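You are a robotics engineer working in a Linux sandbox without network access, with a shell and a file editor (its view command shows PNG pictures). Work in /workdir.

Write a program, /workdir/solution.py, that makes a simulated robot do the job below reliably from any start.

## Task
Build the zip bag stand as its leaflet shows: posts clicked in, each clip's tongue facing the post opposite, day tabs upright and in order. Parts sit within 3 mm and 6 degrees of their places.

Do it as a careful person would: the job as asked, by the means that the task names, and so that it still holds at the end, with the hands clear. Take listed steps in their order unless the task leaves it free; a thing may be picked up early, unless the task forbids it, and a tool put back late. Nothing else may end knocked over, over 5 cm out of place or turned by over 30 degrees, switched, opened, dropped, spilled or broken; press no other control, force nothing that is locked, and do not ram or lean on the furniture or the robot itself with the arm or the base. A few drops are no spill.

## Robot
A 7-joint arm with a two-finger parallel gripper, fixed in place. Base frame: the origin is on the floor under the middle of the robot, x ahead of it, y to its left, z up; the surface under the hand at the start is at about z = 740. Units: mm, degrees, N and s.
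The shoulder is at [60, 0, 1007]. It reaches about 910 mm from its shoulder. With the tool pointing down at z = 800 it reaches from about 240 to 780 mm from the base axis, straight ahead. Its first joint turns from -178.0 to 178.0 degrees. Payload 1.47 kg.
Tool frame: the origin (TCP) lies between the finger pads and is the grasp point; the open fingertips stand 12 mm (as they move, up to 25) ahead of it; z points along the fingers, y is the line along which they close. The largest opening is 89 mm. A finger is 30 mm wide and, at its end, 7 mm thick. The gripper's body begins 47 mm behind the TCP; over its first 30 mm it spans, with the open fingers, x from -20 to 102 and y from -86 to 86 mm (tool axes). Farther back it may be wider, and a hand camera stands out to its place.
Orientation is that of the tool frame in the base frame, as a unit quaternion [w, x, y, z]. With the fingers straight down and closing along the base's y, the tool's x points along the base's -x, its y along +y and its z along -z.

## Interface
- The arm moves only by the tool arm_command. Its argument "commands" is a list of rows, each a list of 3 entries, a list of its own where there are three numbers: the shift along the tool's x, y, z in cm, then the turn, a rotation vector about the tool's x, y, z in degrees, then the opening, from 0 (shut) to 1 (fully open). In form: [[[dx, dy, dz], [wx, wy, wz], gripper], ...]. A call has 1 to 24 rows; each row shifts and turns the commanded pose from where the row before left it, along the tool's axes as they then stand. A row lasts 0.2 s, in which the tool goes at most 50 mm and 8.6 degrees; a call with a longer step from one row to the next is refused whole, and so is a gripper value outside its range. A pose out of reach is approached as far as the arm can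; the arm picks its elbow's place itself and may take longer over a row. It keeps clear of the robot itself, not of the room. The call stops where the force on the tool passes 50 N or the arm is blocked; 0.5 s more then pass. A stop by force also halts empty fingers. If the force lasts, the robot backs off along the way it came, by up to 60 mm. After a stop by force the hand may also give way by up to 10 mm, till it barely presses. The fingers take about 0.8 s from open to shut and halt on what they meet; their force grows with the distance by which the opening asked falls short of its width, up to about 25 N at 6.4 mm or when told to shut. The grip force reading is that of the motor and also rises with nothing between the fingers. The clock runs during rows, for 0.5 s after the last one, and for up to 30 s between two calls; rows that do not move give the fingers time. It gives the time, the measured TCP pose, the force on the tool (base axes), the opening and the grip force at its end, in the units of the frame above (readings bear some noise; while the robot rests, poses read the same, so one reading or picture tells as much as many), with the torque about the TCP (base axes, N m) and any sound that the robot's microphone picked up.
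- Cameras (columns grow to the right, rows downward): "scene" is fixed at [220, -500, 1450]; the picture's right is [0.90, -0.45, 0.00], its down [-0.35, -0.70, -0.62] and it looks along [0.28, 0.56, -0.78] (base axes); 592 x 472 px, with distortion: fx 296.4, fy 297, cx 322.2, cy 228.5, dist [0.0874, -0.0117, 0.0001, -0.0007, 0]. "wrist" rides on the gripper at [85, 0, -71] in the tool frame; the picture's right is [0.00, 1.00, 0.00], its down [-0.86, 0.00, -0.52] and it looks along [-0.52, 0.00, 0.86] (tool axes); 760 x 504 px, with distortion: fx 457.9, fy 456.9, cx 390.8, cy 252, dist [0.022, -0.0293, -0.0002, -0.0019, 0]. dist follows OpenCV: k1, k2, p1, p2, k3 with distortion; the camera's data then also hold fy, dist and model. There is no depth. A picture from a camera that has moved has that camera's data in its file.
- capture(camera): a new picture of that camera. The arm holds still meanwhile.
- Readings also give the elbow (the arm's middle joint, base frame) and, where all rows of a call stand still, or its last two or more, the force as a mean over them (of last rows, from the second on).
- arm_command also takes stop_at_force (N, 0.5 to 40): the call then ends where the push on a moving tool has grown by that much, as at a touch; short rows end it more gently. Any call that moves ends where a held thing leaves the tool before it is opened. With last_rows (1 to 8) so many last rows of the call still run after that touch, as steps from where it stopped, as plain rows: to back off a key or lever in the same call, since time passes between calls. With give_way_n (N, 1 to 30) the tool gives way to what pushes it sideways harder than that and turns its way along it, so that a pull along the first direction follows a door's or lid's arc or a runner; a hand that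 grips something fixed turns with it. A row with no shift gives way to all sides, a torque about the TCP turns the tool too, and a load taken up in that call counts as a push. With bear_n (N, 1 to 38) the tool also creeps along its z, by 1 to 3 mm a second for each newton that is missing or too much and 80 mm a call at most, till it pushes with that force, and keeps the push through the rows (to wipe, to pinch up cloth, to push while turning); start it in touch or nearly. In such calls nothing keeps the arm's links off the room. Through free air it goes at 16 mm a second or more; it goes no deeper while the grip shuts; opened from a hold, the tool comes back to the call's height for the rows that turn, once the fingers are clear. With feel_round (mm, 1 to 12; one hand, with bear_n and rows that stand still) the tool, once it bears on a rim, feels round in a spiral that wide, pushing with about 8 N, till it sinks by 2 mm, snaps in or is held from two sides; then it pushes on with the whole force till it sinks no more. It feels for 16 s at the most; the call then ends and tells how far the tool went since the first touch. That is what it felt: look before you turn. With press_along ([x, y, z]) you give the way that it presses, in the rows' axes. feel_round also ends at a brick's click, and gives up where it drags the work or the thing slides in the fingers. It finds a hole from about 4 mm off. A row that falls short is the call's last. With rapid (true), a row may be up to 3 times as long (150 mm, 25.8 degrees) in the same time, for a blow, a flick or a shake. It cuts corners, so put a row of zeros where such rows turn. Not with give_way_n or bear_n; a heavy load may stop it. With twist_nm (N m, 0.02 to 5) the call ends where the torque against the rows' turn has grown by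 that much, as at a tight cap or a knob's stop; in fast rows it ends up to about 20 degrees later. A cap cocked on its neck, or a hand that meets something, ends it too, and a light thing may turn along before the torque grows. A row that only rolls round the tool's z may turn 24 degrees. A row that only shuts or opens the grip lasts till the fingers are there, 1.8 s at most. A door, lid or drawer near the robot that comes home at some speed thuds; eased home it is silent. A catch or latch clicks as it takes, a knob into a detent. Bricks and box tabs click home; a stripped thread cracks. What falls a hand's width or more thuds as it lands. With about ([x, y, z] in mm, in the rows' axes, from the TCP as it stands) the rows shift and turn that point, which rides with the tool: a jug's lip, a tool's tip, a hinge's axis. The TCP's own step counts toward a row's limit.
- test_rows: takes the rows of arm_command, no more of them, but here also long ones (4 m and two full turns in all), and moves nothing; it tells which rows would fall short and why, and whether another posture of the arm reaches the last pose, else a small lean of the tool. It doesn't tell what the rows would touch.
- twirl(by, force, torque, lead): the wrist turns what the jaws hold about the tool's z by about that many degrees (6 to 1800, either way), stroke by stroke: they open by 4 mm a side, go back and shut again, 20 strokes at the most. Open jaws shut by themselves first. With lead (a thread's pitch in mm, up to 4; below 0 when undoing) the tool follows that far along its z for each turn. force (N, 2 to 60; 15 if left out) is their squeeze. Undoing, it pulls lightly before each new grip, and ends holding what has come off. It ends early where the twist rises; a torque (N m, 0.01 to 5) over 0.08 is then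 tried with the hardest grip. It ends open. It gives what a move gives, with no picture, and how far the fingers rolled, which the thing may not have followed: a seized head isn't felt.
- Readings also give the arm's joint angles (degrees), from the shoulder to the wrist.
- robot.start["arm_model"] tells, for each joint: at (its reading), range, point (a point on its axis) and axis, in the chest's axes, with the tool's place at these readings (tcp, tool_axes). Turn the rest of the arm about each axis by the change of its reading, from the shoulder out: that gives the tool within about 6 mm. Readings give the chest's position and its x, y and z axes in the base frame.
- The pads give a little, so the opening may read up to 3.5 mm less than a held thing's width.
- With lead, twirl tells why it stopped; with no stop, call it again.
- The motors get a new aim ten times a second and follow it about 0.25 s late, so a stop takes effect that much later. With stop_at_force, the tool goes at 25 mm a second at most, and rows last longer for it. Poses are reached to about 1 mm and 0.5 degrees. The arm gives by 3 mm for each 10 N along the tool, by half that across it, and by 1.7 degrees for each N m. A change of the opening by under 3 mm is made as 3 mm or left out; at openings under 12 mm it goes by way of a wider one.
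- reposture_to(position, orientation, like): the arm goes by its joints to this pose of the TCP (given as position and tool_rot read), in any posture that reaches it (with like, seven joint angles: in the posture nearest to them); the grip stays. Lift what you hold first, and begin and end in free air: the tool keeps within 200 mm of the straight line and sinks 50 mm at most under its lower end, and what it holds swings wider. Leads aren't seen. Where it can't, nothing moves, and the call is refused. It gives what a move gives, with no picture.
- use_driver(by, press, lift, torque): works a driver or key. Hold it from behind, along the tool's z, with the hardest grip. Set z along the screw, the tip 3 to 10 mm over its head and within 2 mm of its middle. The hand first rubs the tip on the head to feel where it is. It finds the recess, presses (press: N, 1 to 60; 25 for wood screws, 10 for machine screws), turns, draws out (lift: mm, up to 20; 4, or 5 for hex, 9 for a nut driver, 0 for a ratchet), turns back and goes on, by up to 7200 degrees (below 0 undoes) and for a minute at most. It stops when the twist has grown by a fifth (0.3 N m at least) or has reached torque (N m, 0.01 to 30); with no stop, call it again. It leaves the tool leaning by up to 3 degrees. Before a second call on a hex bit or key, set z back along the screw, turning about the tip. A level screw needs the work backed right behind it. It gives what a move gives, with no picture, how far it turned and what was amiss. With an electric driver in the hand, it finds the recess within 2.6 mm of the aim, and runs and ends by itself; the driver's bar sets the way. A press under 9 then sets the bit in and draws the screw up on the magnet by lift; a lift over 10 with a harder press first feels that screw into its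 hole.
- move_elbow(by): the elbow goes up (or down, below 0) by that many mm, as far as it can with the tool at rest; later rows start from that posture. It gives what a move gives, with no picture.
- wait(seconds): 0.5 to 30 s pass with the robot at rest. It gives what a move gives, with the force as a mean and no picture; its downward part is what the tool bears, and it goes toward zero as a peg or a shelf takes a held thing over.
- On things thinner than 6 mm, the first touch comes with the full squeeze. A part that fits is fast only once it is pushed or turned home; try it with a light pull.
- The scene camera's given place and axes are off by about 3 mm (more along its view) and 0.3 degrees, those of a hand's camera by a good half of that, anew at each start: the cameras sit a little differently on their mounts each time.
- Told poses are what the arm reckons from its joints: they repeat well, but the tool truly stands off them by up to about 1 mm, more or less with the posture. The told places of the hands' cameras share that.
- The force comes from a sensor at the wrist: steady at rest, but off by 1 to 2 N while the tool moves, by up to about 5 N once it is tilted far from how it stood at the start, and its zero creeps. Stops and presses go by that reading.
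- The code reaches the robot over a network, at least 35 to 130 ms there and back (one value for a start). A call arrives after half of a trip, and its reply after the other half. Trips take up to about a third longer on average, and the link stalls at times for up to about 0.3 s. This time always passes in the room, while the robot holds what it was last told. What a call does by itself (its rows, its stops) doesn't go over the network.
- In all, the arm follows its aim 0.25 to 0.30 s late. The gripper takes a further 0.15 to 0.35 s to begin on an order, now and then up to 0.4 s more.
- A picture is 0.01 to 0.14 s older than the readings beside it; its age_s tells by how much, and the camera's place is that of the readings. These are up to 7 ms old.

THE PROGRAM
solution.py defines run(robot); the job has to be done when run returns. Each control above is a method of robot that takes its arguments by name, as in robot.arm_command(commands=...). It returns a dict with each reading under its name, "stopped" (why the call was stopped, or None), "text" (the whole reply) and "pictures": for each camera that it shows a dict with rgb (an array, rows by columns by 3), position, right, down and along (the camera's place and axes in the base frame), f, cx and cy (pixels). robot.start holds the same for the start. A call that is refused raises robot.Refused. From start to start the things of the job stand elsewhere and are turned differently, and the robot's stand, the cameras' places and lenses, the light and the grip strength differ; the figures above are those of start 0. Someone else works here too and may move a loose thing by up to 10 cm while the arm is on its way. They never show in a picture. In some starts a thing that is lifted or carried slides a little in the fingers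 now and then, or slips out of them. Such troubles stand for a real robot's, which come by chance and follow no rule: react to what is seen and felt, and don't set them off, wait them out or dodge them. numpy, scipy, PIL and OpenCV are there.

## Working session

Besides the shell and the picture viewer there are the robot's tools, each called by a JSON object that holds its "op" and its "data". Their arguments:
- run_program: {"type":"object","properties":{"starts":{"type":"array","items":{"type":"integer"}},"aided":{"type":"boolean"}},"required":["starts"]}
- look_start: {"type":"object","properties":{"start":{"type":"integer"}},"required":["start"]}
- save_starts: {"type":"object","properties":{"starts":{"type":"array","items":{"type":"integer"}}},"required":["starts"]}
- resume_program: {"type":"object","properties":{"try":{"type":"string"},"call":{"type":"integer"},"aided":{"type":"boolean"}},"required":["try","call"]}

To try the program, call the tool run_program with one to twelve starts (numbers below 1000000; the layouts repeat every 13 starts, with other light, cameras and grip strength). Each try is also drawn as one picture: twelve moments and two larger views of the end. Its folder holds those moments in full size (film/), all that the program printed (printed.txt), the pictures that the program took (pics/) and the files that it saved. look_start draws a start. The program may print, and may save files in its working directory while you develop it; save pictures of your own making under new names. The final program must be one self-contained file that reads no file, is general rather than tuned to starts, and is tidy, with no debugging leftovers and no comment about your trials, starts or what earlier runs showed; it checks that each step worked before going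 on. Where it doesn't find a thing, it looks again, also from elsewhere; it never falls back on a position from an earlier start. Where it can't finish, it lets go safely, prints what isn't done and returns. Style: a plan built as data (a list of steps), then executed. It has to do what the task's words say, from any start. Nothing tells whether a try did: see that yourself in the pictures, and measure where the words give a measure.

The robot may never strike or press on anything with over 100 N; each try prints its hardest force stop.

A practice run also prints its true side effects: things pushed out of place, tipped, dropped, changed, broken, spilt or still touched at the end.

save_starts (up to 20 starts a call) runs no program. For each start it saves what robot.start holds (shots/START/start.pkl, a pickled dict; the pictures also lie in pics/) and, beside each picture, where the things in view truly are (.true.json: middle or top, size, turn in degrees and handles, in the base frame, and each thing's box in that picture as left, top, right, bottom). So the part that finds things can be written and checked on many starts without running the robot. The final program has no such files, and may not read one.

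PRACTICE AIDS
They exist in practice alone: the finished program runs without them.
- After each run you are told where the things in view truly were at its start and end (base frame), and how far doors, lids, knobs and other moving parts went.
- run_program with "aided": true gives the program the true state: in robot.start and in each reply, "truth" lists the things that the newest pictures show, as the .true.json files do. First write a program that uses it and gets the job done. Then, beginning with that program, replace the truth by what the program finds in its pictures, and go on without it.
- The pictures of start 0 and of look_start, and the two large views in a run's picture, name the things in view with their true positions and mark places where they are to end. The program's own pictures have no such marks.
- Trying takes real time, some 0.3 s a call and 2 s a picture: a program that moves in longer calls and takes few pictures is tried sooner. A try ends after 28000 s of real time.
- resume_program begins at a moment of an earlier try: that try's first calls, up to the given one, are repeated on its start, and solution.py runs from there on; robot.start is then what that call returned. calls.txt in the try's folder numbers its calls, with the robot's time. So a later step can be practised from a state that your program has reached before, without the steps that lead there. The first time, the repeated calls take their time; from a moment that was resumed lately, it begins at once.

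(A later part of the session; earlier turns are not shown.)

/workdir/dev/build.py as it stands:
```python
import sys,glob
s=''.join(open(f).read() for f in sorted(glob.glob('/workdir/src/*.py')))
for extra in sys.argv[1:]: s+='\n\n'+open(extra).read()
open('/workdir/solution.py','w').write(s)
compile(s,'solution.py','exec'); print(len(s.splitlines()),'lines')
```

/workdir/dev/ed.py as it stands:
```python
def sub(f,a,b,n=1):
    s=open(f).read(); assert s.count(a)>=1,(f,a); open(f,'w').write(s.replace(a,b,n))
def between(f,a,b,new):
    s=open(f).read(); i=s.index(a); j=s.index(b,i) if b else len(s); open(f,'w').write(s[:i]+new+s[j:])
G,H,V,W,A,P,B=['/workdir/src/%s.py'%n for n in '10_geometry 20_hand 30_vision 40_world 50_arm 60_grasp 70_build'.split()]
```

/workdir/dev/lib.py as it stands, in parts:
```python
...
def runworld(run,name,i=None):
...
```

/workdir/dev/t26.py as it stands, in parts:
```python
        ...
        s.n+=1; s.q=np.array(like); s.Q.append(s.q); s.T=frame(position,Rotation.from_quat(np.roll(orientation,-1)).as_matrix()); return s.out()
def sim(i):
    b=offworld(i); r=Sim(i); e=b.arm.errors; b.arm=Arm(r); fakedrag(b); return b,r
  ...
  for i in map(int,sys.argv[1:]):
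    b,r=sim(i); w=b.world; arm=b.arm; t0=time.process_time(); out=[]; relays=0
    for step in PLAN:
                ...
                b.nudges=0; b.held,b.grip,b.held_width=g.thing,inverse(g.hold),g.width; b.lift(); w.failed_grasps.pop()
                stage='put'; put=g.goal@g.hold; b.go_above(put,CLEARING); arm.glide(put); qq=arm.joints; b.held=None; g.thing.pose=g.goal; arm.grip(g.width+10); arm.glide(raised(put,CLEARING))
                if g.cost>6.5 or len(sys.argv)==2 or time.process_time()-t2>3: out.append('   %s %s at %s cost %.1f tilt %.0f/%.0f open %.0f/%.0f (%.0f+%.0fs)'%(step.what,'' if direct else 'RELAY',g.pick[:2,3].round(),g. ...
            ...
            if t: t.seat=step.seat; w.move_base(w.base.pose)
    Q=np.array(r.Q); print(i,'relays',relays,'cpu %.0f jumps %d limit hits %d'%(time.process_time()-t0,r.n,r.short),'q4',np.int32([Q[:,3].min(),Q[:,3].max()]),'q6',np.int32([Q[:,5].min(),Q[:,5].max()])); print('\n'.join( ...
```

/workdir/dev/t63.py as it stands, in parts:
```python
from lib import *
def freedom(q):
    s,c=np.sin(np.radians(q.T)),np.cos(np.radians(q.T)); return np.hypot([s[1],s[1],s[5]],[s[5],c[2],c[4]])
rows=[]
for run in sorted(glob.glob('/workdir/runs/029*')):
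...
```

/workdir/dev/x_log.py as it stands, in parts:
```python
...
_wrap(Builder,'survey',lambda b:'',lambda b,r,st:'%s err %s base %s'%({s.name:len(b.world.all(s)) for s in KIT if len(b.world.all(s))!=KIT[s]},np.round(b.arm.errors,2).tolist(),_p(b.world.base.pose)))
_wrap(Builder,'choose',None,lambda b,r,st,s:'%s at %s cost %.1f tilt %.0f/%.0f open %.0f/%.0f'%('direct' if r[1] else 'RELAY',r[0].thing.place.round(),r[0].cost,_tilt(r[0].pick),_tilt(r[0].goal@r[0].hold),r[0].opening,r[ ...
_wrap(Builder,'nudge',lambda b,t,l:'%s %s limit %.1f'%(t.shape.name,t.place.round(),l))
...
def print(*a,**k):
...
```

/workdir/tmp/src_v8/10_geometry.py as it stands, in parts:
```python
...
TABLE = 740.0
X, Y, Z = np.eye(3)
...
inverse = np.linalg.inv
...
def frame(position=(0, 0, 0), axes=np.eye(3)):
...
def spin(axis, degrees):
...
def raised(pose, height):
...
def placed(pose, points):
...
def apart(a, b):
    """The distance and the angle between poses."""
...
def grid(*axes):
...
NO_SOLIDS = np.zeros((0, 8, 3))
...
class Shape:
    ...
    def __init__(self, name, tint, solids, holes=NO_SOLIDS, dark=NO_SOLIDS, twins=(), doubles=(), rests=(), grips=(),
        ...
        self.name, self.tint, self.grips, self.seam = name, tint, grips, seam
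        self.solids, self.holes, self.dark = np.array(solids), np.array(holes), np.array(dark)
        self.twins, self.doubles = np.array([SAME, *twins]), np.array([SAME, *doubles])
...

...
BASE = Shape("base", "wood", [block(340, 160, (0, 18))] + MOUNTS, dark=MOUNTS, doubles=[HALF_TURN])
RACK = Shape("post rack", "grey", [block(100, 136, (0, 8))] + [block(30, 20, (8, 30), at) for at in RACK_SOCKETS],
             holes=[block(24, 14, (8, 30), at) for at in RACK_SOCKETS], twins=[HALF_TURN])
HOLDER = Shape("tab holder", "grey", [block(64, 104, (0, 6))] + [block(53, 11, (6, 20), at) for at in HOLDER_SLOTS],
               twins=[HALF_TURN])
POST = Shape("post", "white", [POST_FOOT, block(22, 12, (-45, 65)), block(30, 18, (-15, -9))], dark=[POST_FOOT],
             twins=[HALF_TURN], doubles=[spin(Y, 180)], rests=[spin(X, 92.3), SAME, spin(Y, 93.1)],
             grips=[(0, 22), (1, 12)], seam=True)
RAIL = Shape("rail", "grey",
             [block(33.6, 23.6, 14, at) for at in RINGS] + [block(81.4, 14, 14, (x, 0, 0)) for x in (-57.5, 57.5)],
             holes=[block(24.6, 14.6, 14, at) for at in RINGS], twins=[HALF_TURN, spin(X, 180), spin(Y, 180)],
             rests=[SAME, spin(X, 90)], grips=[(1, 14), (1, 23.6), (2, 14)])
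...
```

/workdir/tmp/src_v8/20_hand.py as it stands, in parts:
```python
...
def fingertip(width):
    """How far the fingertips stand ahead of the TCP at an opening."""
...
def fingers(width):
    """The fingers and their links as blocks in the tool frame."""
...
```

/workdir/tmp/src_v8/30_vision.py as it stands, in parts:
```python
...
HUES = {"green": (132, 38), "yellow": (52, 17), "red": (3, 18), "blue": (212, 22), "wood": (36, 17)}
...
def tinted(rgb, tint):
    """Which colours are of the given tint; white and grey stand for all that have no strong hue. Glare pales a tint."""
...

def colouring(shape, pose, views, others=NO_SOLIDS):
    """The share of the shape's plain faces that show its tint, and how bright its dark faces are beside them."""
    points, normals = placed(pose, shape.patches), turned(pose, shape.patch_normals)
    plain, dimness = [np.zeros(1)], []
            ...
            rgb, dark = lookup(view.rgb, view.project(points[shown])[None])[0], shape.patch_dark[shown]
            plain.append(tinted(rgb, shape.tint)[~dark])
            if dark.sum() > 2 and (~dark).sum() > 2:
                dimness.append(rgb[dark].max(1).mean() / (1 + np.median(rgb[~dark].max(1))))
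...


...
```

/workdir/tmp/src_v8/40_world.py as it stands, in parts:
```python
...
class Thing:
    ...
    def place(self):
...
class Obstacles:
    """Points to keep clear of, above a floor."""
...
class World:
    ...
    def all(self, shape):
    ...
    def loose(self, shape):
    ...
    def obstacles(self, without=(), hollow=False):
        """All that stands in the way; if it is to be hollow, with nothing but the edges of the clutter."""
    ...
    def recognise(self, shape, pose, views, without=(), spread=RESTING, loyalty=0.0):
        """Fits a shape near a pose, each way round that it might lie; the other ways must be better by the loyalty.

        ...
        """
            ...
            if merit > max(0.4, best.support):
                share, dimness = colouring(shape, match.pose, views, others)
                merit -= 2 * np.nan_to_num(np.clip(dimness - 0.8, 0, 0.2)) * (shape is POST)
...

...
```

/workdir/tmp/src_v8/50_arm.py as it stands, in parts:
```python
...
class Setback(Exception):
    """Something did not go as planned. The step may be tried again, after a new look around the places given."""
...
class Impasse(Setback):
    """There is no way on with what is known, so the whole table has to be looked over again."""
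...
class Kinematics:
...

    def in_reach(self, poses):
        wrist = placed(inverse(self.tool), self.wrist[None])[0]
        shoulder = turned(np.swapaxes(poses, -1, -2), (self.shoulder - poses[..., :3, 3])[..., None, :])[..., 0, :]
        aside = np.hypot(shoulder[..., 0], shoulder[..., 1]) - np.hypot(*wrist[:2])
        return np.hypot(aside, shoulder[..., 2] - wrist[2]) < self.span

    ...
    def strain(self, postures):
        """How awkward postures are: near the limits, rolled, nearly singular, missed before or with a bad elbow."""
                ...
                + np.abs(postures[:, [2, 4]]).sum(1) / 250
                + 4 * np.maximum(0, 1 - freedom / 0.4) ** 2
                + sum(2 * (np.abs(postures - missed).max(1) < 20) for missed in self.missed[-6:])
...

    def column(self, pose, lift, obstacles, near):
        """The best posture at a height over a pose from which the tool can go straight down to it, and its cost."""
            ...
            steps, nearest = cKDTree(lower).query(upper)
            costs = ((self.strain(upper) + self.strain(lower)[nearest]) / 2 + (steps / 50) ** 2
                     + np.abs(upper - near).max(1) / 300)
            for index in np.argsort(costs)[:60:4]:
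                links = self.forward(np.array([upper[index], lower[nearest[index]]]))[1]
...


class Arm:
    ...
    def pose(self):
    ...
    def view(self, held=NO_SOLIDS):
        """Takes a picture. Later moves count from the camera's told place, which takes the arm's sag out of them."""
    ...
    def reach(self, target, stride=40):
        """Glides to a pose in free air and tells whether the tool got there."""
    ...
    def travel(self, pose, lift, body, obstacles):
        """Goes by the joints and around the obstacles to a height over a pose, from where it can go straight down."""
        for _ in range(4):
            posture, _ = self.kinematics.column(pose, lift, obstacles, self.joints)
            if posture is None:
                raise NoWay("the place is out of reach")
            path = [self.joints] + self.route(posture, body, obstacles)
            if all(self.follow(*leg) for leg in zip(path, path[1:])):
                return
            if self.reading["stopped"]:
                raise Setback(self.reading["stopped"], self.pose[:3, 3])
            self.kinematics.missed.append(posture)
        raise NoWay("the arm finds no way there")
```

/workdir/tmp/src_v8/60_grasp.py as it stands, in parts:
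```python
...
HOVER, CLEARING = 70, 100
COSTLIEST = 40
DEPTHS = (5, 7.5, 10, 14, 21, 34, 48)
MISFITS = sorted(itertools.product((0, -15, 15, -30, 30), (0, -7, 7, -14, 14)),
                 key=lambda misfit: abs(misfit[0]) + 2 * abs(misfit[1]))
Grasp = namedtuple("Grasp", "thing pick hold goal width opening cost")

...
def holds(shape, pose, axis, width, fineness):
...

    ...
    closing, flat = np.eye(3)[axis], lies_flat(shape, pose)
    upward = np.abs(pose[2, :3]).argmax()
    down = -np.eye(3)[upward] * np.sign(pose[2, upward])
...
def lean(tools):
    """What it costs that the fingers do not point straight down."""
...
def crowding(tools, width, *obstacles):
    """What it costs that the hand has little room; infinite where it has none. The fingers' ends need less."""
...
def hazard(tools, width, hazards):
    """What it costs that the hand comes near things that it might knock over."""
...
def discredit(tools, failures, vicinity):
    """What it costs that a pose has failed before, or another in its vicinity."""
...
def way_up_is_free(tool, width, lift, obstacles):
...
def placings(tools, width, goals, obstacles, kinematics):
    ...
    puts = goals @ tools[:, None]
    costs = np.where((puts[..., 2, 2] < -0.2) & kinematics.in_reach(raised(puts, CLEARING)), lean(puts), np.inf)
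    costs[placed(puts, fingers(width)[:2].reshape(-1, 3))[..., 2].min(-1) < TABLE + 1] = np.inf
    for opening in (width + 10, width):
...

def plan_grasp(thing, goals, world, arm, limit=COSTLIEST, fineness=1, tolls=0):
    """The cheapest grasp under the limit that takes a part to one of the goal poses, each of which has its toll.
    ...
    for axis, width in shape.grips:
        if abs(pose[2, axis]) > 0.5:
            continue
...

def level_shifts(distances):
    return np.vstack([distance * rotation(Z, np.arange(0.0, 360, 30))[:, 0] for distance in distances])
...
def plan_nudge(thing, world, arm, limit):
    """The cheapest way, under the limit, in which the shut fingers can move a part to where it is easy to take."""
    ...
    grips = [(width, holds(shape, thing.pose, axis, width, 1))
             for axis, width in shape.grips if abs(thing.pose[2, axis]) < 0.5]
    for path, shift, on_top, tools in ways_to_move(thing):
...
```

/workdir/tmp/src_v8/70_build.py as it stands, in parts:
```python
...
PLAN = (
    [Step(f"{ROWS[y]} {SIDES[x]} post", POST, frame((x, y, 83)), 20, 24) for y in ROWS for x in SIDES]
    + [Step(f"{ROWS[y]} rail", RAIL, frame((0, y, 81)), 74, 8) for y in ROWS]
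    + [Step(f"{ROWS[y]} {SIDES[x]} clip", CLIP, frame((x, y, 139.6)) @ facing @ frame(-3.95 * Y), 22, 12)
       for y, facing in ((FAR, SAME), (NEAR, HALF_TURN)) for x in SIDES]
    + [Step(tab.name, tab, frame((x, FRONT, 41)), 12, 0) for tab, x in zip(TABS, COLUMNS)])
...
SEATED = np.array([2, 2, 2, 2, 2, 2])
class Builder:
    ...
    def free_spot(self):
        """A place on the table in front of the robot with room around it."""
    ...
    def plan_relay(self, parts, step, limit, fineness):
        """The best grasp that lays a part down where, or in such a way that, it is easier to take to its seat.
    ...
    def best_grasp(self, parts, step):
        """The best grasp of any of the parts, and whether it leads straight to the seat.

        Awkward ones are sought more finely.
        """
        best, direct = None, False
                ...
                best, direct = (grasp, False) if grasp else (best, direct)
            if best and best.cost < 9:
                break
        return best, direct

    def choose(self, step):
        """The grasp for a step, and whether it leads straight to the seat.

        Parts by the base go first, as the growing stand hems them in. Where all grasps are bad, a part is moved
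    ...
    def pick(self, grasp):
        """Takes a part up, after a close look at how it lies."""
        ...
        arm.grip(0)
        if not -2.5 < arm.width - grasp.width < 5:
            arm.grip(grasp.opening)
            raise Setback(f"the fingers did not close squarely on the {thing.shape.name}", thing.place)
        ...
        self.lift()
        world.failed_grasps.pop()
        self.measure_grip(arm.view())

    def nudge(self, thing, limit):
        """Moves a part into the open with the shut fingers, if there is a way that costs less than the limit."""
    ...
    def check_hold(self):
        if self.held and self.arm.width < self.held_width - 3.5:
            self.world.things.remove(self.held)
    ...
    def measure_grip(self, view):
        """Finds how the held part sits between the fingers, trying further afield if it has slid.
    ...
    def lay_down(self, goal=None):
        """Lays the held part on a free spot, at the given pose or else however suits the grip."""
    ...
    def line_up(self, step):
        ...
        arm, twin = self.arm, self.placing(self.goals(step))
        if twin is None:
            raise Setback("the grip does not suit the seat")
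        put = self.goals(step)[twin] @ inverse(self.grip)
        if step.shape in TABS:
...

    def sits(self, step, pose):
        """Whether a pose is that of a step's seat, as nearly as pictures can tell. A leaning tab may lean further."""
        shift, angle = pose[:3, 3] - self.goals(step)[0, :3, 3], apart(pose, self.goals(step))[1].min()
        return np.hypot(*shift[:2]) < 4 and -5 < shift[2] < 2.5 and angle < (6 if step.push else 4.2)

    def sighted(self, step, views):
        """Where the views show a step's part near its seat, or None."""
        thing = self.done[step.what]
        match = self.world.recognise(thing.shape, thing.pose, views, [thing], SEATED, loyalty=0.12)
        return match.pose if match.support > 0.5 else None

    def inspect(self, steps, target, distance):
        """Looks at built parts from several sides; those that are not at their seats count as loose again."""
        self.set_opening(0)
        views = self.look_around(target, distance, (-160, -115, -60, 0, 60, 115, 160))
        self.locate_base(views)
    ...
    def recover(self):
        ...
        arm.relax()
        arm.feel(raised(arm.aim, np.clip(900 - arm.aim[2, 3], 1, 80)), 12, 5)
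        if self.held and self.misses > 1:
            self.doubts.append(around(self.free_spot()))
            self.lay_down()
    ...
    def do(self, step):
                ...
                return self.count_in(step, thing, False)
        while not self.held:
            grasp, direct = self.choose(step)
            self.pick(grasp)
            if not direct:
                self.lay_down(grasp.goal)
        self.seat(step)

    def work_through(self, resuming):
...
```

```bash
cd /workdir/dev; python3 - <<'E'
from ed import *
# 1 singular postures
sub(A,"+ 4 * np.maximum(0, 1 - freedom / 0.4) ** 2","+ 10 * np.maximum(0, 1 - freedom / 0.45) ** 2")
sub(A,"""            costs = ((self.strain(upper) + self.strain(lower)[nearest]) / 2 + (steps / 50) ** 2
                     + np.abs(upper - near).max(1) / 300)
""","""            costs = (sum(map(self.strain, np.linspace(upper, lower[nearest], 3))) / 3 + (steps / 50) ** 2
                     + np.abs(upper - near).max(1) / 300)
""")
# 2 reach margin
sub(A,"""    def in_reach(self, poses):
        wrist""","""    def spare(self, poses):
        \"\"\"How much further the arm could stretch at these poses; below zero they are out of reach.\"\"\"
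        wrist""")
sub(A,"return np.hypot(aside, shoulder[..., 2] - wrist[2]) < self.span","""return self.span - np.hypot(aside, shoulder[..., 2] - wrist[2])

    def in_reach(self, poses):
        return self.spare(poses) > 0""")
sub(P,"""    costs = np.where((puts[..., 2, 2] < -0.2) & kinematics.in_reach(raised(puts, CLEARING)), lean(puts), np.inf)
""","""    spare = kinematics.spare(raised(puts, CLEARING))
    costs = np.where((puts[..., 2, 2] < -0.2) & (spare > 0), lean(puts) + np.maximum(0, 6 - spare), np.inf)
""")
# 3
sub(B,"""        if twin is None:
            raise Setback("the grip does not suit the seat")""","""        if twin is None:
            self.misses += 1
            raise Setback("the grip does not suit the seat")""")
sub(B,"""80)), 12, 5)
        if self.held and""","""80)), 12, 5)
        self.check_hold()
        if self.held and""")
# 4
sub(P,"upward = np.abs(pose[2, :3]).argmax()","upward = (np.abs(pose[2, :3]) - closing).argmax()")
sub(P,"if abs(pose[2, axis]) > 0.5:","if abs(pose[2, axis]) > STEEPEST:")
sub(P,"if abs(thing.pose[2, axis]) < 0.5]","if abs(thing.pose[2, axis]) < STEEPEST]")
sub(P,"COSTLIEST = 40\n","COSTLIEST, STEEPEST = 40, 0.72\n")
# 6
between(B,"    def sits(self, step, pose):","    def inspect(self",'''    def sits(self, step, pose):
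        """Whether a pose is that of a step's seat, as nearly as pictures can tell. A leaning tab may lean further."""
        goals = self.goals(step)
        shift, angle = pose[:3, 3] - goals[0, :3, 3], apart(pose, goals)[1].min()
        top = placed(inverse(goals[0]) @ pose, 23 * Z[None])[0]
        upright = angle < 6 if step.push else angle < 4.2 and abs(top[1]) < 3.4
        return np.hypot(*shift[:2]) < 4 and -5 < shift[2] < 2.5 and upright

    def sighted(self, step, views):
        """Where the views show a step's part near its seat, or None."""
        thing = self.done[step.what]
        match = self.world.recognise(thing.shape, thing.pose, views, [thing], SEATED, 0.12 if step.push else 0.03)
        return match.pose if match.support > 0.5 else None

''')
# 7
sub(V,'''def colouring(shape, pose, views, others=NO_SOLIDS):
    """The share of the shape's plain faces that show its tint, and how bright its dark faces are beside them."""
''','''def colouring(shape, pose, views, others=NO_SOLIDS, benefit=0.25):
    """The share of the shape's plain faces that show its tint, and how bright its dark faces are beside them.

    Where the light has bleached a tint to white, a face counts as much as the benefit of the doubt.
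    """
''')
sub(V,"""            plain.append(tinted(rgb, shape.tint)[~dark])
""","""            bleached = (rgb > 247).all(1) & (shape.tint in HUES)
            plain.append(np.where(bleached, benefit, tinted(rgb, shape.tint))[~dark])
""")
sub(W,"share, dimness = colouring(shape, match.pose, views, others)","share, dimness = colouring(shape, match.pose, views, others, 1 if loyalty else 0.25)")
E
cat > t64.py <<'E'
from lib import *
b=runworld('029_start117','end'); w=b.world
step=[s for s in PLAN if s.what not in b.done][0]; print(step.what)
for t in w.loose(step.shape):
    print(t.place, t.pose[2,:3])
t0=time.time(); g,d=b.best_grasp(w.loose(step.shape),step); print(g and (g.cost,g.width,g.opening,g.pick[:3,:3].round(2)),d,time.time()-t0)
E
python3 t64.py; sed -i 's/^    Q=np.array(r.Q); print(i,/    Q=np.array(r.Q); print(i,"lowfree",np.sort(FR)[:6].round(2),/' t26.py; python3 - <<'E'
s=open('t26.py').read()
s=s.replace("b,r=sim(i); w=b.world;","FR=[]; b,r=sim(i); w=b.world;").replace("qq=arm.joints;","qq=arm.joints; FR+=[freedom(qq),freedom(qp)];")
s=s.replace("def sim(i):","def freedom(q):\n    s,c=np.sin(np.radians(q.T)),np.cos(np.radians(q.T)); return np.hypot([s[1],s[1],s[5]],[s[5],c[2],c[4]]).min()\ndef sim(i):")
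open('t26.py','w').write(s)
E
(python3 t26.py 0 1 2 3 > ../tmp/k1.txt 2>&1 &  python3 t26.py 7 10 11 12 > ../tmp/k2.txt 2>&1; wait); cat ../tmp/k1.txt ../tmp/k2.txt
```

```text
front right post
[699.32 155.21 759.08] [-0.52 -0.84 -0.14]
(np.float64(15.65543769885416), 22, np.float64(55.67861357497459), array([[ 0.34,  0.92, -0.18],
       [ 0.88, -0.25,  0.41],
       [ 0.33, -0.3 , -0.89]])) False 11.608176946640015
0 lowfree [0.38 0.39 0.39 0.4  0.4  0.47] relays 2 cpu 34 jumps 87 limit hits 0 q4 [ 41 155] q6 [ 11 116]
   front middle post RELAY at [703. 153.] cost 6.7 tilt 3/2 open 36/22 (6+1s)
   front right post RELAY at [666. 182.] cost 8.5 tilt 7/7 open 28/22 (12+0s)
1 lowfree [0.36 0.47 0.5  0.53 0.53 0.59] relays 4 cpu 78 jumps 93 limit hits 0 q4 [ 39 153] q6 [-37 114]
   front left post RELAY at [373.  11.] cost 9.3 tilt 62/30 open 36/22 (23+0s)
   DRAG post top False at [830. 282. 749.] by [-48.  -6.  -0.] limit 15.5 z[ 0.5  0.2 -0.9]
   front right post RELAY at [804. 258.] cost 8.3 tilt 32/32 open 36/22 (6+0s)
2 lowfree [0.35 0.36 0.36 0.37 0.41 0.47] relays 5 cpu 69 jumps 88 limit hits 0 q4 [ 44 152] q6 [11 92]
   front left post RELAY at [609. 114.] cost 8.3 tilt 7/7 open 28/22 (20+0s)
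   front middle post  at [676.  89.] cost 8.0 tilt 19/75 open 38/22 (5+1s)
   front right post RELAY at [845.  61.] cost 11.0 tilt 22/17 open 39/22 (11+0s)
3 lowfree [0.26 0.35 0.35 0.35 0.36 0.44] relays 4 cpu 54 jumps 83 limit hits 0 q4 [ 38 154] q6 [-34  94]
   front left post  at [333. -10.] cost 7.4 tilt 17/75 open 36/22 (8+0s)
   front middle post RELAY at [554.  79.] cost 7.8 tilt 15/13 open 28/22 (5+0s)
   front right post RELAY at [830. -37.] cost 14.6 tilt 33/33 open 36/22 (14+0s)
7 lowfree [0.29 0.42 0.46 0.52 0.54 0.55] relays 4 cpu 61 jumps 89 limit hits 0 q4 [ 39 152] q6 [-36 117]
   front left post RELAY at [374.  72.] cost 7.8 tilt 17/75 open 36/22 (10+0s)
   front middle post RELAY at [765. 283.] cost 7.5 tilt 17/17 open 36/22 (9+0s)
   front right post RELAY at [772. 126.] cost 10.4 tilt 8/2 open 30/22 (13+1s)
10 lowfree [0.35 0.38 0.44 0.44 0.46 0.46] relays 5 cpu 57 jumps 93 limit hits 0 q4 [ 42 153] q6 [-44 107]
   front middle post RELAY at [839. 107.] cost 7.4 tilt 28/28 open 36/22 (7+1s)
11 lowfree [0.31 0.38 0.44 0.5  0.56 0.57] relays 3 cpu 50 jumps 80 limit hits 0 q4 [ 35 144] q6 [-41 120]
   front left post RELAY at [640. 203.] cost 8.5 tilt 33/32 open 36/22 (6+0s)
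   front middle post RELAY at [675. 178.] cost 10.0 tilt 15/75 open 28/22 (15+0s)
   front right post RELAY at [871. 182.] cost 16.2 tilt 63/30 open 64/22 (13+0s)
12 lowfree [0.39 0.4  0.42 0.45 0.46 0.46] relays 4 cpu 49 jumps 89 limit hits 0 q4 [ 38 150] q6 [ 22 112]
   back left post  at [711.  26.] cost 8.5 tilt 18/75 open 36/22 (6+0s)
   back middle post RELAY at [481. -37.] cost 8.6 tilt 2/2 open 28/22 (5+0s)
```

```bash
cd /workdir/dev; grep -h "grip -> 0.0" ../runs/029_start11[89]/log.txt | awk '{print $6}' | sort -n | uniq -c | head -40; python3 - <<'E'
from ed import *
sub(P,'''def level_shifts(distances):''','''def plan_pinch(thing, world, arm, limit):
    """The cheapest grasp under the limit that takes a part anyhow, for one that lies too askew for a proper hold.

    It has no goal, as it only serves to lay the part down in the open.
    """
    skin, others, reach = thing.skin, world.obstacles([thing]), fingertip(30)
    aims = frame(skin[np.linspace(0, len(skin) - 1, 40).astype(int)])
    tools = (aims[:, None] @ PINCHES @ frame((7 - reach) * Z)).reshape(-1, 4, 4)
    tools = tools[arm.kinematics.in_reach(raised(tools, HOVER))]
    points = placed(np.float32(inverse(tools)), np.float32(skin[::1 + len(skin) // 700]))
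    between = (np.abs(points[..., 0]) < 15) & (points[..., 2] < reach)
    ends = [between * np.exp(np.clip(side - np.where(between, side, -99).max(1, keepdims=True), -20, 0))
            for side in (-points[..., 1], points[..., 1])]
    left, right = ((end[:, None] @ points)[:, 0] / (end.sum(1, keepdims=True) + 1e-9) for end in ends)
    widths, tools = (right - left)[:, 1] + 1, tools @ frame((left + right) / 2 * Y)
    skew = np.linalg.norm((right - left)[:, ::2], axis=1) / widths
    lever = np.linalg.norm(placed(tools, reach * Z[None])[:, 0] - thing.place, axis=1) / (thing.shape.radius + 15)
    costs = 16 + (3 * skew) ** 2 + 2 * lever ** 2 + lean(tools) + discredit(tools, world.failed_grasps, 0)
    sound = (np.maximum(left, right)[:, 2] < reach - 3) & (widths > thing.shape.thinnest - 1) & (widths < 70)
    openings = 4 * np.ceil(widths / 4) + 8
    for opening in np.unique(openings[sound]):
        some = np.nonzero(sound & (costs < limit) & (openings == opening))[0]
        sound[some] = placed(tools[some], fingers(opening)[:2].reshape(-1, 3))[..., 2].min(1) > TABLE + 1.5
        costs[some] += (crowding(tools[some], opening, others, Obstacles(skin, TABLE))
                        + hazard(tools[some], opening, world.hazards))
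    for index in np.argsort(np.where(sound, costs, np.inf))[:40]:
        tool = tools[index]
        if sound[index] and costs[index] < limit and way_up_is_free(tool, openings[index], HOVER, others):
            total = costs[index] + arm.kinematics.column(tool, HOVER, others, arm.joints)[1]
            if total < limit:
                return Grasp(thing, tool, inverse(thing.pose) @ tool, None, widths[index], openings[index], total)
    return None


def level_shifts(distances):''')
sub(P,'''Grasp = namedtuple(''','''PINCHES = np.array([spin(Z, yaw) @ spin(X, 180) @ spin(Y, tilt) @ spin(X, roll)
                    for yaw, tilt, roll in grid(range(0, 360, 15), (0, -25, 25, -50, 50), (0, -18, 18))])
Grasp = namedtuple(''')
sub(G,'''        self.solids, self.holes, self.dark = np.array(solids)''','''        self.thinnest = min((width for _, width in grips), default=0)
        self.solids, self.holes, self.dark = np.array(solids)''')
sub(B,'''        Awkward ones are sought more finely.
''','''        Awkward ones are sought more finely, and a mere pinch comes last.
''')
sub(B,'''            if best and best.cost < 9:
                break
        return best, direct
''','''            if best and best.cost < 9:
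                break
        for part in parts if not best or best.cost > 18 else []:
            grasp = plan_pinch(part, self.world, self.arm, best.cost if best else COSTLIEST)
            best, direct = (grasp, False) if grasp else (best, direct)
        return best, direct
''')
sub(B,'''        if not -2.5 < arm.width - grasp.width < 5:
''','''        if not (thing.shape.thinnest if grasp.goal is None else grasp.width) - 2.5 < arm.width < grasp.width + 5:
''')
sub(B,'''        world.failed_grasps.pop()
        self.measure_grip(arm.view())
''','''        world.failed_grasps.pop()
        if grasp.goal is not None:
            self.measure_grip(arm.view())
''')
sub(B,"if self.held and self.arm.width < self.held_width - 3.5:","if self.held and self.arm.width < self.held.shape.thinnest - 3.5:")
E
sed -i 's/_tilt(r\[0\].goal@r\[0\].hold)/-1 if r[0].goal is None else _tilt(r[0].goal@r[0].hold)/' x_log.py
cat > t65.py <<'E'
from lib import *
rng=np.random.default_rng(int(sys.argv[1]))
b=runworld('029_start117','end'); w=b.world
t=w.loose(POST)[0]; t0=time.time(); g=plan_pinch(t,w,b.arm,40); print('117',g and (round(g.cost,1),round(g.width,1),g.opening,g.pick[:3,1].round(2),g.pick[:3,2].round(2)),time.time()-t0)
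for k in range(int(sys.argv[2])):
    run='029_start%d'%rng.choice([118,119,120,121,122,123,124,125,126]); step=PLAN[rng.choice([2,4,5,6,7,9,12,14,15,16])]
    b=runworld(run,step.what.replace(' ','_')); w=b.world; t=w.loose(step.shape)[0]; ob=w.obstacles([t])
    host=[x for x in w.things if x.shape in (BASE,RACK,HOLDER)][rng.integers(3)]
    while True:
        pose=frame(np.r_[host.place[:2]+rng.uniform(-1,1,2)*(host.shape.radius*0.8),900],Rotation.random(random_state=rng.integers(1e9)).as_matrix())
        while placed(pose,t.shape.corners)[:,2].min()>TABLE and ob.tree.query(placed(pose,t.shape.skin[::3]))[0].min()>2.2: pose=raised(pose,-1)
        if pose[2,3]<785: break
    t.pose=pose; t0=time.time()
    g=plan_pinch(t,w,b.arm,40); t1=time.time()
    h=plan_grasp(t,b.goals(step),w,b.arm) or b.plan_relay([t],step,40,1)
    print(run[-3:],step.what,t.place.round(),pose[2,:3].round(1),'pinch',g and '%.1f w%.0f tilt %.0f'%(g.cost,g.width,np.degrees(np.arccos(-g.pick[2,2]))),'%.1fs'%(t1-t0),'hold',h and '%.1f'%h.cost,flush=True)
E
(python3 t65.py 1 14 > ../tmp/k1.txt 2>&1 &  python3 t65.py 2 14 > ../tmp/k2.txt 2>&1; wait); cat ../tmp/k1.txt ../tmp/k2.txt
```

```text
      6 0.0
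      1 14.0
      2 14.1
      1 14.8
     16 22.0
      1 22.4
      1 23.2
      1 26.8
     10 28.8
      1 29.2
      1 29.3
      4 44.8
      3 44.9
117 (np.float64(18.2), np.float32(34.0), np.float32(44.0), array([-0.87, -0.5 ,  0.  ]), array([ 0.21, -0.37, -0.91])) 0.5981993675231934
122 back middle clip [531.  64. 782.] [-0.7 -0.1  0.7] pinch 16.6 w41 tilt 18 1.0s hold 1.3
120 back rail [738. -50. 784.] [ 0.3  0.2 -0.9] pinch 17.7 w15 tilt 25 0.5s hold 2.0
124 TUE tab [566. 165. 780.] [ 0.3  0.9 -0.1] pinch 16.9 w64 tilt 18 0.8s hold 12.0
120 back right post [724. -53. 780.] [-0.8  0.3 -0.4] pinch 17.8 w63 tilt 0 0.5s hold 8.1
120 back middle clip [611. -45. 782.] [-0.  -0.8  0.6] pinch 16.7 w29 tilt 25 0.9s hold 6.2
119 back rail [ 482. -248.  763.] [-0.1  0.2 -1. ] pinch 17.4 w25 tilt 30 0.8s hold -0.3
120 MON tab [713.  30. 771.] [ 1.  -0.   0.2] pinch 16.8 w48 tilt 0 0.5s hold 13.0
125 front middle post [735.  47. 784.] [-0.7 -0.6 -0.5] pinch 17.5 w63 tilt 18 0.5s hold 11.9
126 back right post [601.  44. 763.] [-0.9  0.3  0.2] pinch 18.8 w61 tilt 52 0.7s hold 6.1
125 TUE tab [783. 104. 768.] [-0.2  1.   0.1] pinch 17.2 w64 tilt 25 0.3s hold 11.3
124 TUE tab [ 447. -181.  764.] [-0.6 -0.7 -0.4] pinch 16.8 w49 tilt 30 0.8s hold 11.5
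126 front rail [570. 116. 783.] [-0.1  0.1 -1. ] pinch 17.3 w24 tilt 25 0.8s hold 0.1
123 front rail [ 740. -300.  771.] [-0.1  0.9 -0.3] pinch 17.9 w15 tilt 18 0.4s hold None
120 back rail [537.  41. 780.] [ 0.  -0.2  1. ] pinch 17.1 w25 tilt 18 0.8s hold 0.1
117 (np.float64(18.2), np.float32(34.0), np.float32(44.0), array([-0.87, -0.5 ,  0.  ]), array([ 0.21, -0.37, -0.91])) 0.6010801792144775
125 front right post [ 689. -273.  770.] [ 0.4  0.9 -0.2] pinch 19.2 w58 tilt 0 0.4s hold 15.3
121 front middle clip [719. 136. 764.] [0.7 0.6 0.4] pinch 17.9 w40 tilt 30 0.6s hold 2.5
120 front rail [631.  25. 784.] [ 0. -1.  0.] pinch 18.0 w16 tilt 30 0.7s hold None
122 front rail [715.  -7. 778.] [ 0.1  0.9 -0.3] pinch 18.0 w70 tilt 0 0.5s hold None
124 front middle clip [555. 243. 784.] [-0.9  0.4  0. ] pinch 17.0 w37 tilt 18 0.9s hold 6.4
120 TUE tab [631. -55. 771.] [-0.1  0.2  1. ] pinch 17.6 w46 tilt 25 0.7s hold 7.6
119 back middle clip [555.  35. 781.] [ 0.6  0.6 -0.4] pinch 17.2 w28 tilt 18 1.0s hold None
118 front rail [526. 255. 782.] [-0.2 -0.2  1. ] pinch 16.3 w25 tilt 0 0.8s hold 0.2
121 TUE tab [748.  58. 770.] [-0.1  0.6  0.8] pinch 17.4 w45 tilt 0 0.5s hold 2.5
120 front middle post [730.  36. 767.] [-0.9  0.3 -0.2] pinch 17.5 w59 tilt 0 0.5s hold 9.3
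121 front middle post [677. -10. 784.] [ 0.8  0.5 -0.3] pinch 17.9 w58 tilt 30 0.6s hold 8.0
123 front middle post [ 516. -124.  783.] [ 0.5 -0.8  0.2] pinch 17.6 w25 tilt 25 0.8s hold 9.1
120 front middle clip [629.   7. 782.] [-0.7  0.6  0.3] pinch 16.6 w40 tilt 25 1.0s hold 7.6
118 TUE tab [483.  84. 755.] [-0.2  0.9 -0.4] pinch 17.8 w46 tilt 18 0.7s hold 9.2
```

```bash
cd /workdir/dev; python3 - <<'E'
from ed import *
sub(P,"    costs = 16 + (3 * skew) ** 2 + 2 * lever ** 2 + lean(tools) + discredit(tools, world.failed_grasps, 0)\n",
"    costs = (15 + widths / 12 + (3 * skew) ** 2 + 2 * lever ** 2 + lean(tools)\n             + discredit(tools, world.failed_grasps, 0))\n")
sub(B,'''        while not self.held:
            grasp, direct = self.choose(step)
            self.pick(grasp)
            if not direct:
                self.lay_down(grasp.goal)
        self.seat(step)
''','''        for _ in range(4):
            if not self.held:
                grasp, direct = self.choose(step)
                self.pick(grasp)
                if not direct:
                    self.lay_down(grasp.goal)
        if not self.held:
            raise Impasse(f"the {step.shape.name} cannot be laid so that it can be taken to its seat")
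        self.seat(step)
''')
E
cat > t66.py <<'E'
from lib import *
b=runworld('029_start120','front_rail'); w=b.world; step=PLAN[7]; t=w.loose(RAIL)[0]
t.pose=frame(b.free_spot())@spin(Z,70)@RAIL.rests[1]; print(t.place)
g,d=b.best_grasp([t],step); print(g and (g.cost,g.width,g.goal is None,g.pick[:3,2]),d)
n=plan_nudge(t,w,b.arm,g.cost); print(n and (n.shift,n.on_top,n.tool[:3,2],t.pose[:3,0]))
E
python3 t66.py; cat x_drop.py | head -60; cat x_inject.py
```

```text
[380.  120.  751.8]
(np.float64(17.867898007900735), np.float32(16.20675), True, array([-0.4 , -0.31, -0.86])) False
(array([ 63.9 , -23.26,   0.  ]), False, array([ 0., -0., -1.]), array([0.34, 0.94, 0.  ]))
import os
_start=int(os.path.basename(os.getcwd()).split('start')[1]); _rng=np.random.default_rng(_start)
def _dump(b,tag,shape,p0,p1,area):
    _save(b,'w_%s.pkl'%tag)
    print(json.dumps(dict(tag=tag,shape=shape.name,p0=p0,p1=p1,area=area.tolist())),file=open('drops.jsonl','a'))
def _dropjob(b):
    b.survey(); w=b.world; arm=b.arm
    for step in PLAN[:_start%4]:
        try: b.do(step)
        except Setback as e: b.doubts+=[] if e.place is None else [e.place]; b.recover()
    order=[CLIP,MON,POST,CLIP,RAIL,TUE,CLIP,POST,WED,CLIP,RAIL,POST,CLIP]; used=[]
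    for k,shape in enumerate(order):
        try:
            step=[s for s in PLAN if s.shape is shape and s.what not in b.done][0]
            g,direct=b.choose(step); b.pick(g); used.append(g.thing)
            put=b.goals(step)[0]@inverse(b.grip) if not direct else g.goal@g.hold
            if not direct: put=g.goal@g.hold
            s=_rng.uniform(0,1); here=arm.aim; T=(put if _rng.random()<.5 else here).copy(); T[:3,3]=here[:3,3]*(1-s)+s*(put[:3,3]+100*Z)
            try: b.go_above(T,0)
            except NoWay: pass
            log('INJECT drop',shape.name,arm.pose[:3,3].round()); arm.grip(b.held_width+12); w.things.remove(b.held); b.held=None
            area=arm.pose[:2,3]+[[-165],[165]]; _save(b,'w_d%d.pkl'%k); p0=_S['pic']+1
            b.rescan(area)
            print(json.dumps(dict(k=k,shape=shape.name,p0=p0,p1=_S['pic'],area=area.tolist())),file=open('drops.jsonl','a'))
        except Setback as e:
            log('exp setback',e)
            if b.held: arm.grip(b.held_width+12); w.things.remove(b.held); b.held=None
            if e.place is not None and e.place is not WORKSPACE: b.doubts=[e.place]; b.recover()
    return True
if _start%26<13: Builder.build=_dropjob
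import os
_start=int(os.path.basename(os.getcwd()).split('start')[1]); _rng=np.random.default_rng(_start); _hit=set()
_seat=Builder.seat
def _seat2(b,step):
    if step.what not in _hit:
        _hit.add(step.what)
        if _rng.random()<{POST:.25,RAIL:.4,CLIP:.35}.get(step.shape,.7):
            arm=b.arm; put=b.goals(step)[b.placing(b.goals(step)) or 0]@inverse(b.grip)
            s=_rng.uniform(0,1); here=arm.aim; T=(put if _rng.random()<.5 else here).copy(); T[:3,3]=here[:3,3]*(1-s)+s*(put[:3,3]+100*Z)
            try: b.go_above(T,0)
            except NoWay: pass
            log('INJECT drop',step.shape.name,arm.pose[:3,3].round()); arm.grip(b.held_width+12); arm.grip(0); b.check_hold()
    return _seat(b,step)
if 26<=_start<65: Builder.seat=_seat2
_pick=Builder.pick
def _pick2(b,g):
    if (len(b.done),) not in _hit and g.thing.pose[2,3]<765:
        _hit.add((len(b.done),))
        if len(b.done) in (1,4,6,9,12):
            log('INJECT drag'); b.nudge(g.thing,80)
    return _pick(b,g)
if 65<=_start<78: Builder.pick=_pick2
```

```bash
cd /workdir; grep -h "INJECT drop rail\|rail slipped" runs/*/log.txt | wc -l; grep -h "find_stray ->.*| rail\|find_stray ->.*; rail" runs/*/log.txt | sed 's/.*| //' | cut -c1-150; echo; grep -c "slipped out" runs/02[569]*/log.txt | awk -F: '{s+=$2} END {print s}'; grep -h "SETBACK" runs/02[569]*/log.txt | sed 's/.*!! //' | cut -c1-90 | sort | uniq -c | sort -rn
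```

```text
12
rail [ 708.  -258.8  747.5] t0 y-80 truth [707.0, -259.0, 747.0] t0 y-80.0 lacking []
rail [ 746.5 -293.8  746. ] t0 y-74 truth [746.0, -294.0, 747.0] t0 y-74.0 lacking []
rail [ 607.5 -145.8  764.5] t1 y90 truth [608.0, -145.0, 765.0] t180 y-89.0 lacking []
rail [ 703.6 -163.3  747.7] t180 y-91 truth [703.0, -163.0, 747.0] t0 y-91.0 lacking []
rail [ 703.6 -163.3  747.4] t179 y-91 truth [703.0, -163.0, 747.0] t0 y-91.0 lacking []
rail [ 703.4 -163.2  747.3] t0 y-91 truth [703.0, -163.0, 747.0] t0 y-91.0 lacking []
rail [ 703.6 -163.2  747.5] t180 y89 truth [703.0, -163.0, 747.0] t0 y-91.0 lacking []
rail [ 703.4 -163.4  747.4] t180 y89 truth [703.0, -163.0, 747.0] t0 y-91.0 lacking []
rail [ 703.5 -163.4  747.5] t180 y-91 truth [703.0, -163.0, 747.0] t0 y-91.0 lacking []
rail [ 703.5 -163.1  747.7] t180 y-91 truth [703.0, -163.0, 747.0] t0 y-91.0 lacking []
rail [ 703.5 -163.2  747.7] t180 y89 truth [703.0, -163.0, 747.0] t0 y-91.0 lacking []
rail [ 703.4 -163.2  747.3] t180 y89 truth [703.0, -163.0, 747.0] t0 y-91.0 lacking []
rail [ 703.6 -163.2  747.4] t1 y89 truth [703.0, -163.0, 747.0] t0 y-91.0 lacking []
rail [ 703.5 -163.2  747.2] t1 y89 truth [703.0, -163.0, 747.0] t0 y-91.0 lacking []
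rail [ 614.  -150.3  764.5] t178 y-85 truth [614.0, -150.0, 765.0] t180 y-85.0 lacking []
rail [302.6 -30.7 746.9] t2 y176 truth [302.0, -31.0, 747.0] t0 y177.0 lacking []
rail [ 583.2 -147.   765. ] t180 y-90 truth [584.0, -147.0, 765.0] t0 y-90.0; clip [ 734.1 -213.2  753.6] t89 y122 truth [734.0, -214.0, 753.0] t90 y1
rail [ 594.3 -147.7  764.9] t180 y-88 truth [595.0, -148.0, 765.0] t0 y-88.0 lacking []
rail [699.8 -90.4 747. ] t0 y90  lacking []
rail [340.3  99.9 747. ] t1 y180  lacking []
rail [ 733.4 -183.3  747.2] t178 y95  lacking []
rail [763.5 -35.2 746.3] t2 y88  lacking []
rail [ 715.8 -211.9  746.9] t0 y89 truth [716.0, -213.0, 747.0] t0 y-91.0 lacking []
rail [772.1 -37.2 746.9] t2 y-94  lacking []
rail [ 788.9 -122.   747.5] t2 y-90  lacking []
rail [ 728.5 -242.3  746.9] t2 y92  lacking []

17
     13 line_up SETBACK the grip does not suit the seat
      9 nudge SETBACK the post had to be moved into the open
      7 seat SETBACK the part did not find its seat
      7 lay_down SETBACK the post is not seen where it was laid
      6 lift SETBACK the post slipped out
      6 inspect SETBACK not in its seat: MON tab
      6 choose SETBACK no post can be taken
      4 recover SETBACK the post slipped out
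      4 pick SETBACK the post lies otherwise than it seemed
      4 line_up SETBACK the held thing left the tool; the commanded pose is now the measured one
      4 inspect SETBACK not in its seat: TUE tab
      3 pick SETBACK the post is not where it was seen
      3 pick SETBACK the fingers did not close squarely on the post
      3 pick SETBACK the clip lies otherwise than it seemed
      3 lift SETBACK the rail slipped out
      3 inspect SETBACK not in its seat: WED tab
      3 choose SETBACK no clip can be taken
      2 pick SETBACK the fingers did not close squarely on the rail
      2 locate_base SETBACK the base is not where it was seen
      2 line_up SETBACK the part or the base has shifted
      1 recover SETBACK the clip slipped out
      1 recover SETBACK the TUE tab slipped out
      1 pick SETBACK the fingers met something
      1 pick SETBACK the fingers did not close squarely on the clip
      1 pick SETBACK the WED tab lies otherwise than it seemed
      1 pick SETBACK the TUE tab lies otherwise than it seemed
      1 nudge SETBACK the TUE tab had to be moved into the open
      1 measure_grip SETBACK the clip cannot be made out in the fingers
      1 line_up SETBACK the MON tab slipped out
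      1 lift SETBACK the rail caught on something
      1 lift SETBACK the clip slipped out
      1 lay_down SETBACK the held thing left the tool; the commanded pose is now the measured one
      1 lay_down SETBACK the MON tab is not seen where it was laid
      1 inspect SETBACK not in its seat: front right post
      1 inspect SETBACK not in its seat: TUE tab, WED tab
      1 inspect SETBACK not in its seat: MON tab, WED tab
```

```bash
cd /workdir; cp -r src tmp/src_v9; python3 dev/build.py dev/x_log.py; awk 'length>120' src/*.py | head; python3 -m pyflakes solution.py 2>/dev/null | head
```

```text
2297 lines
```

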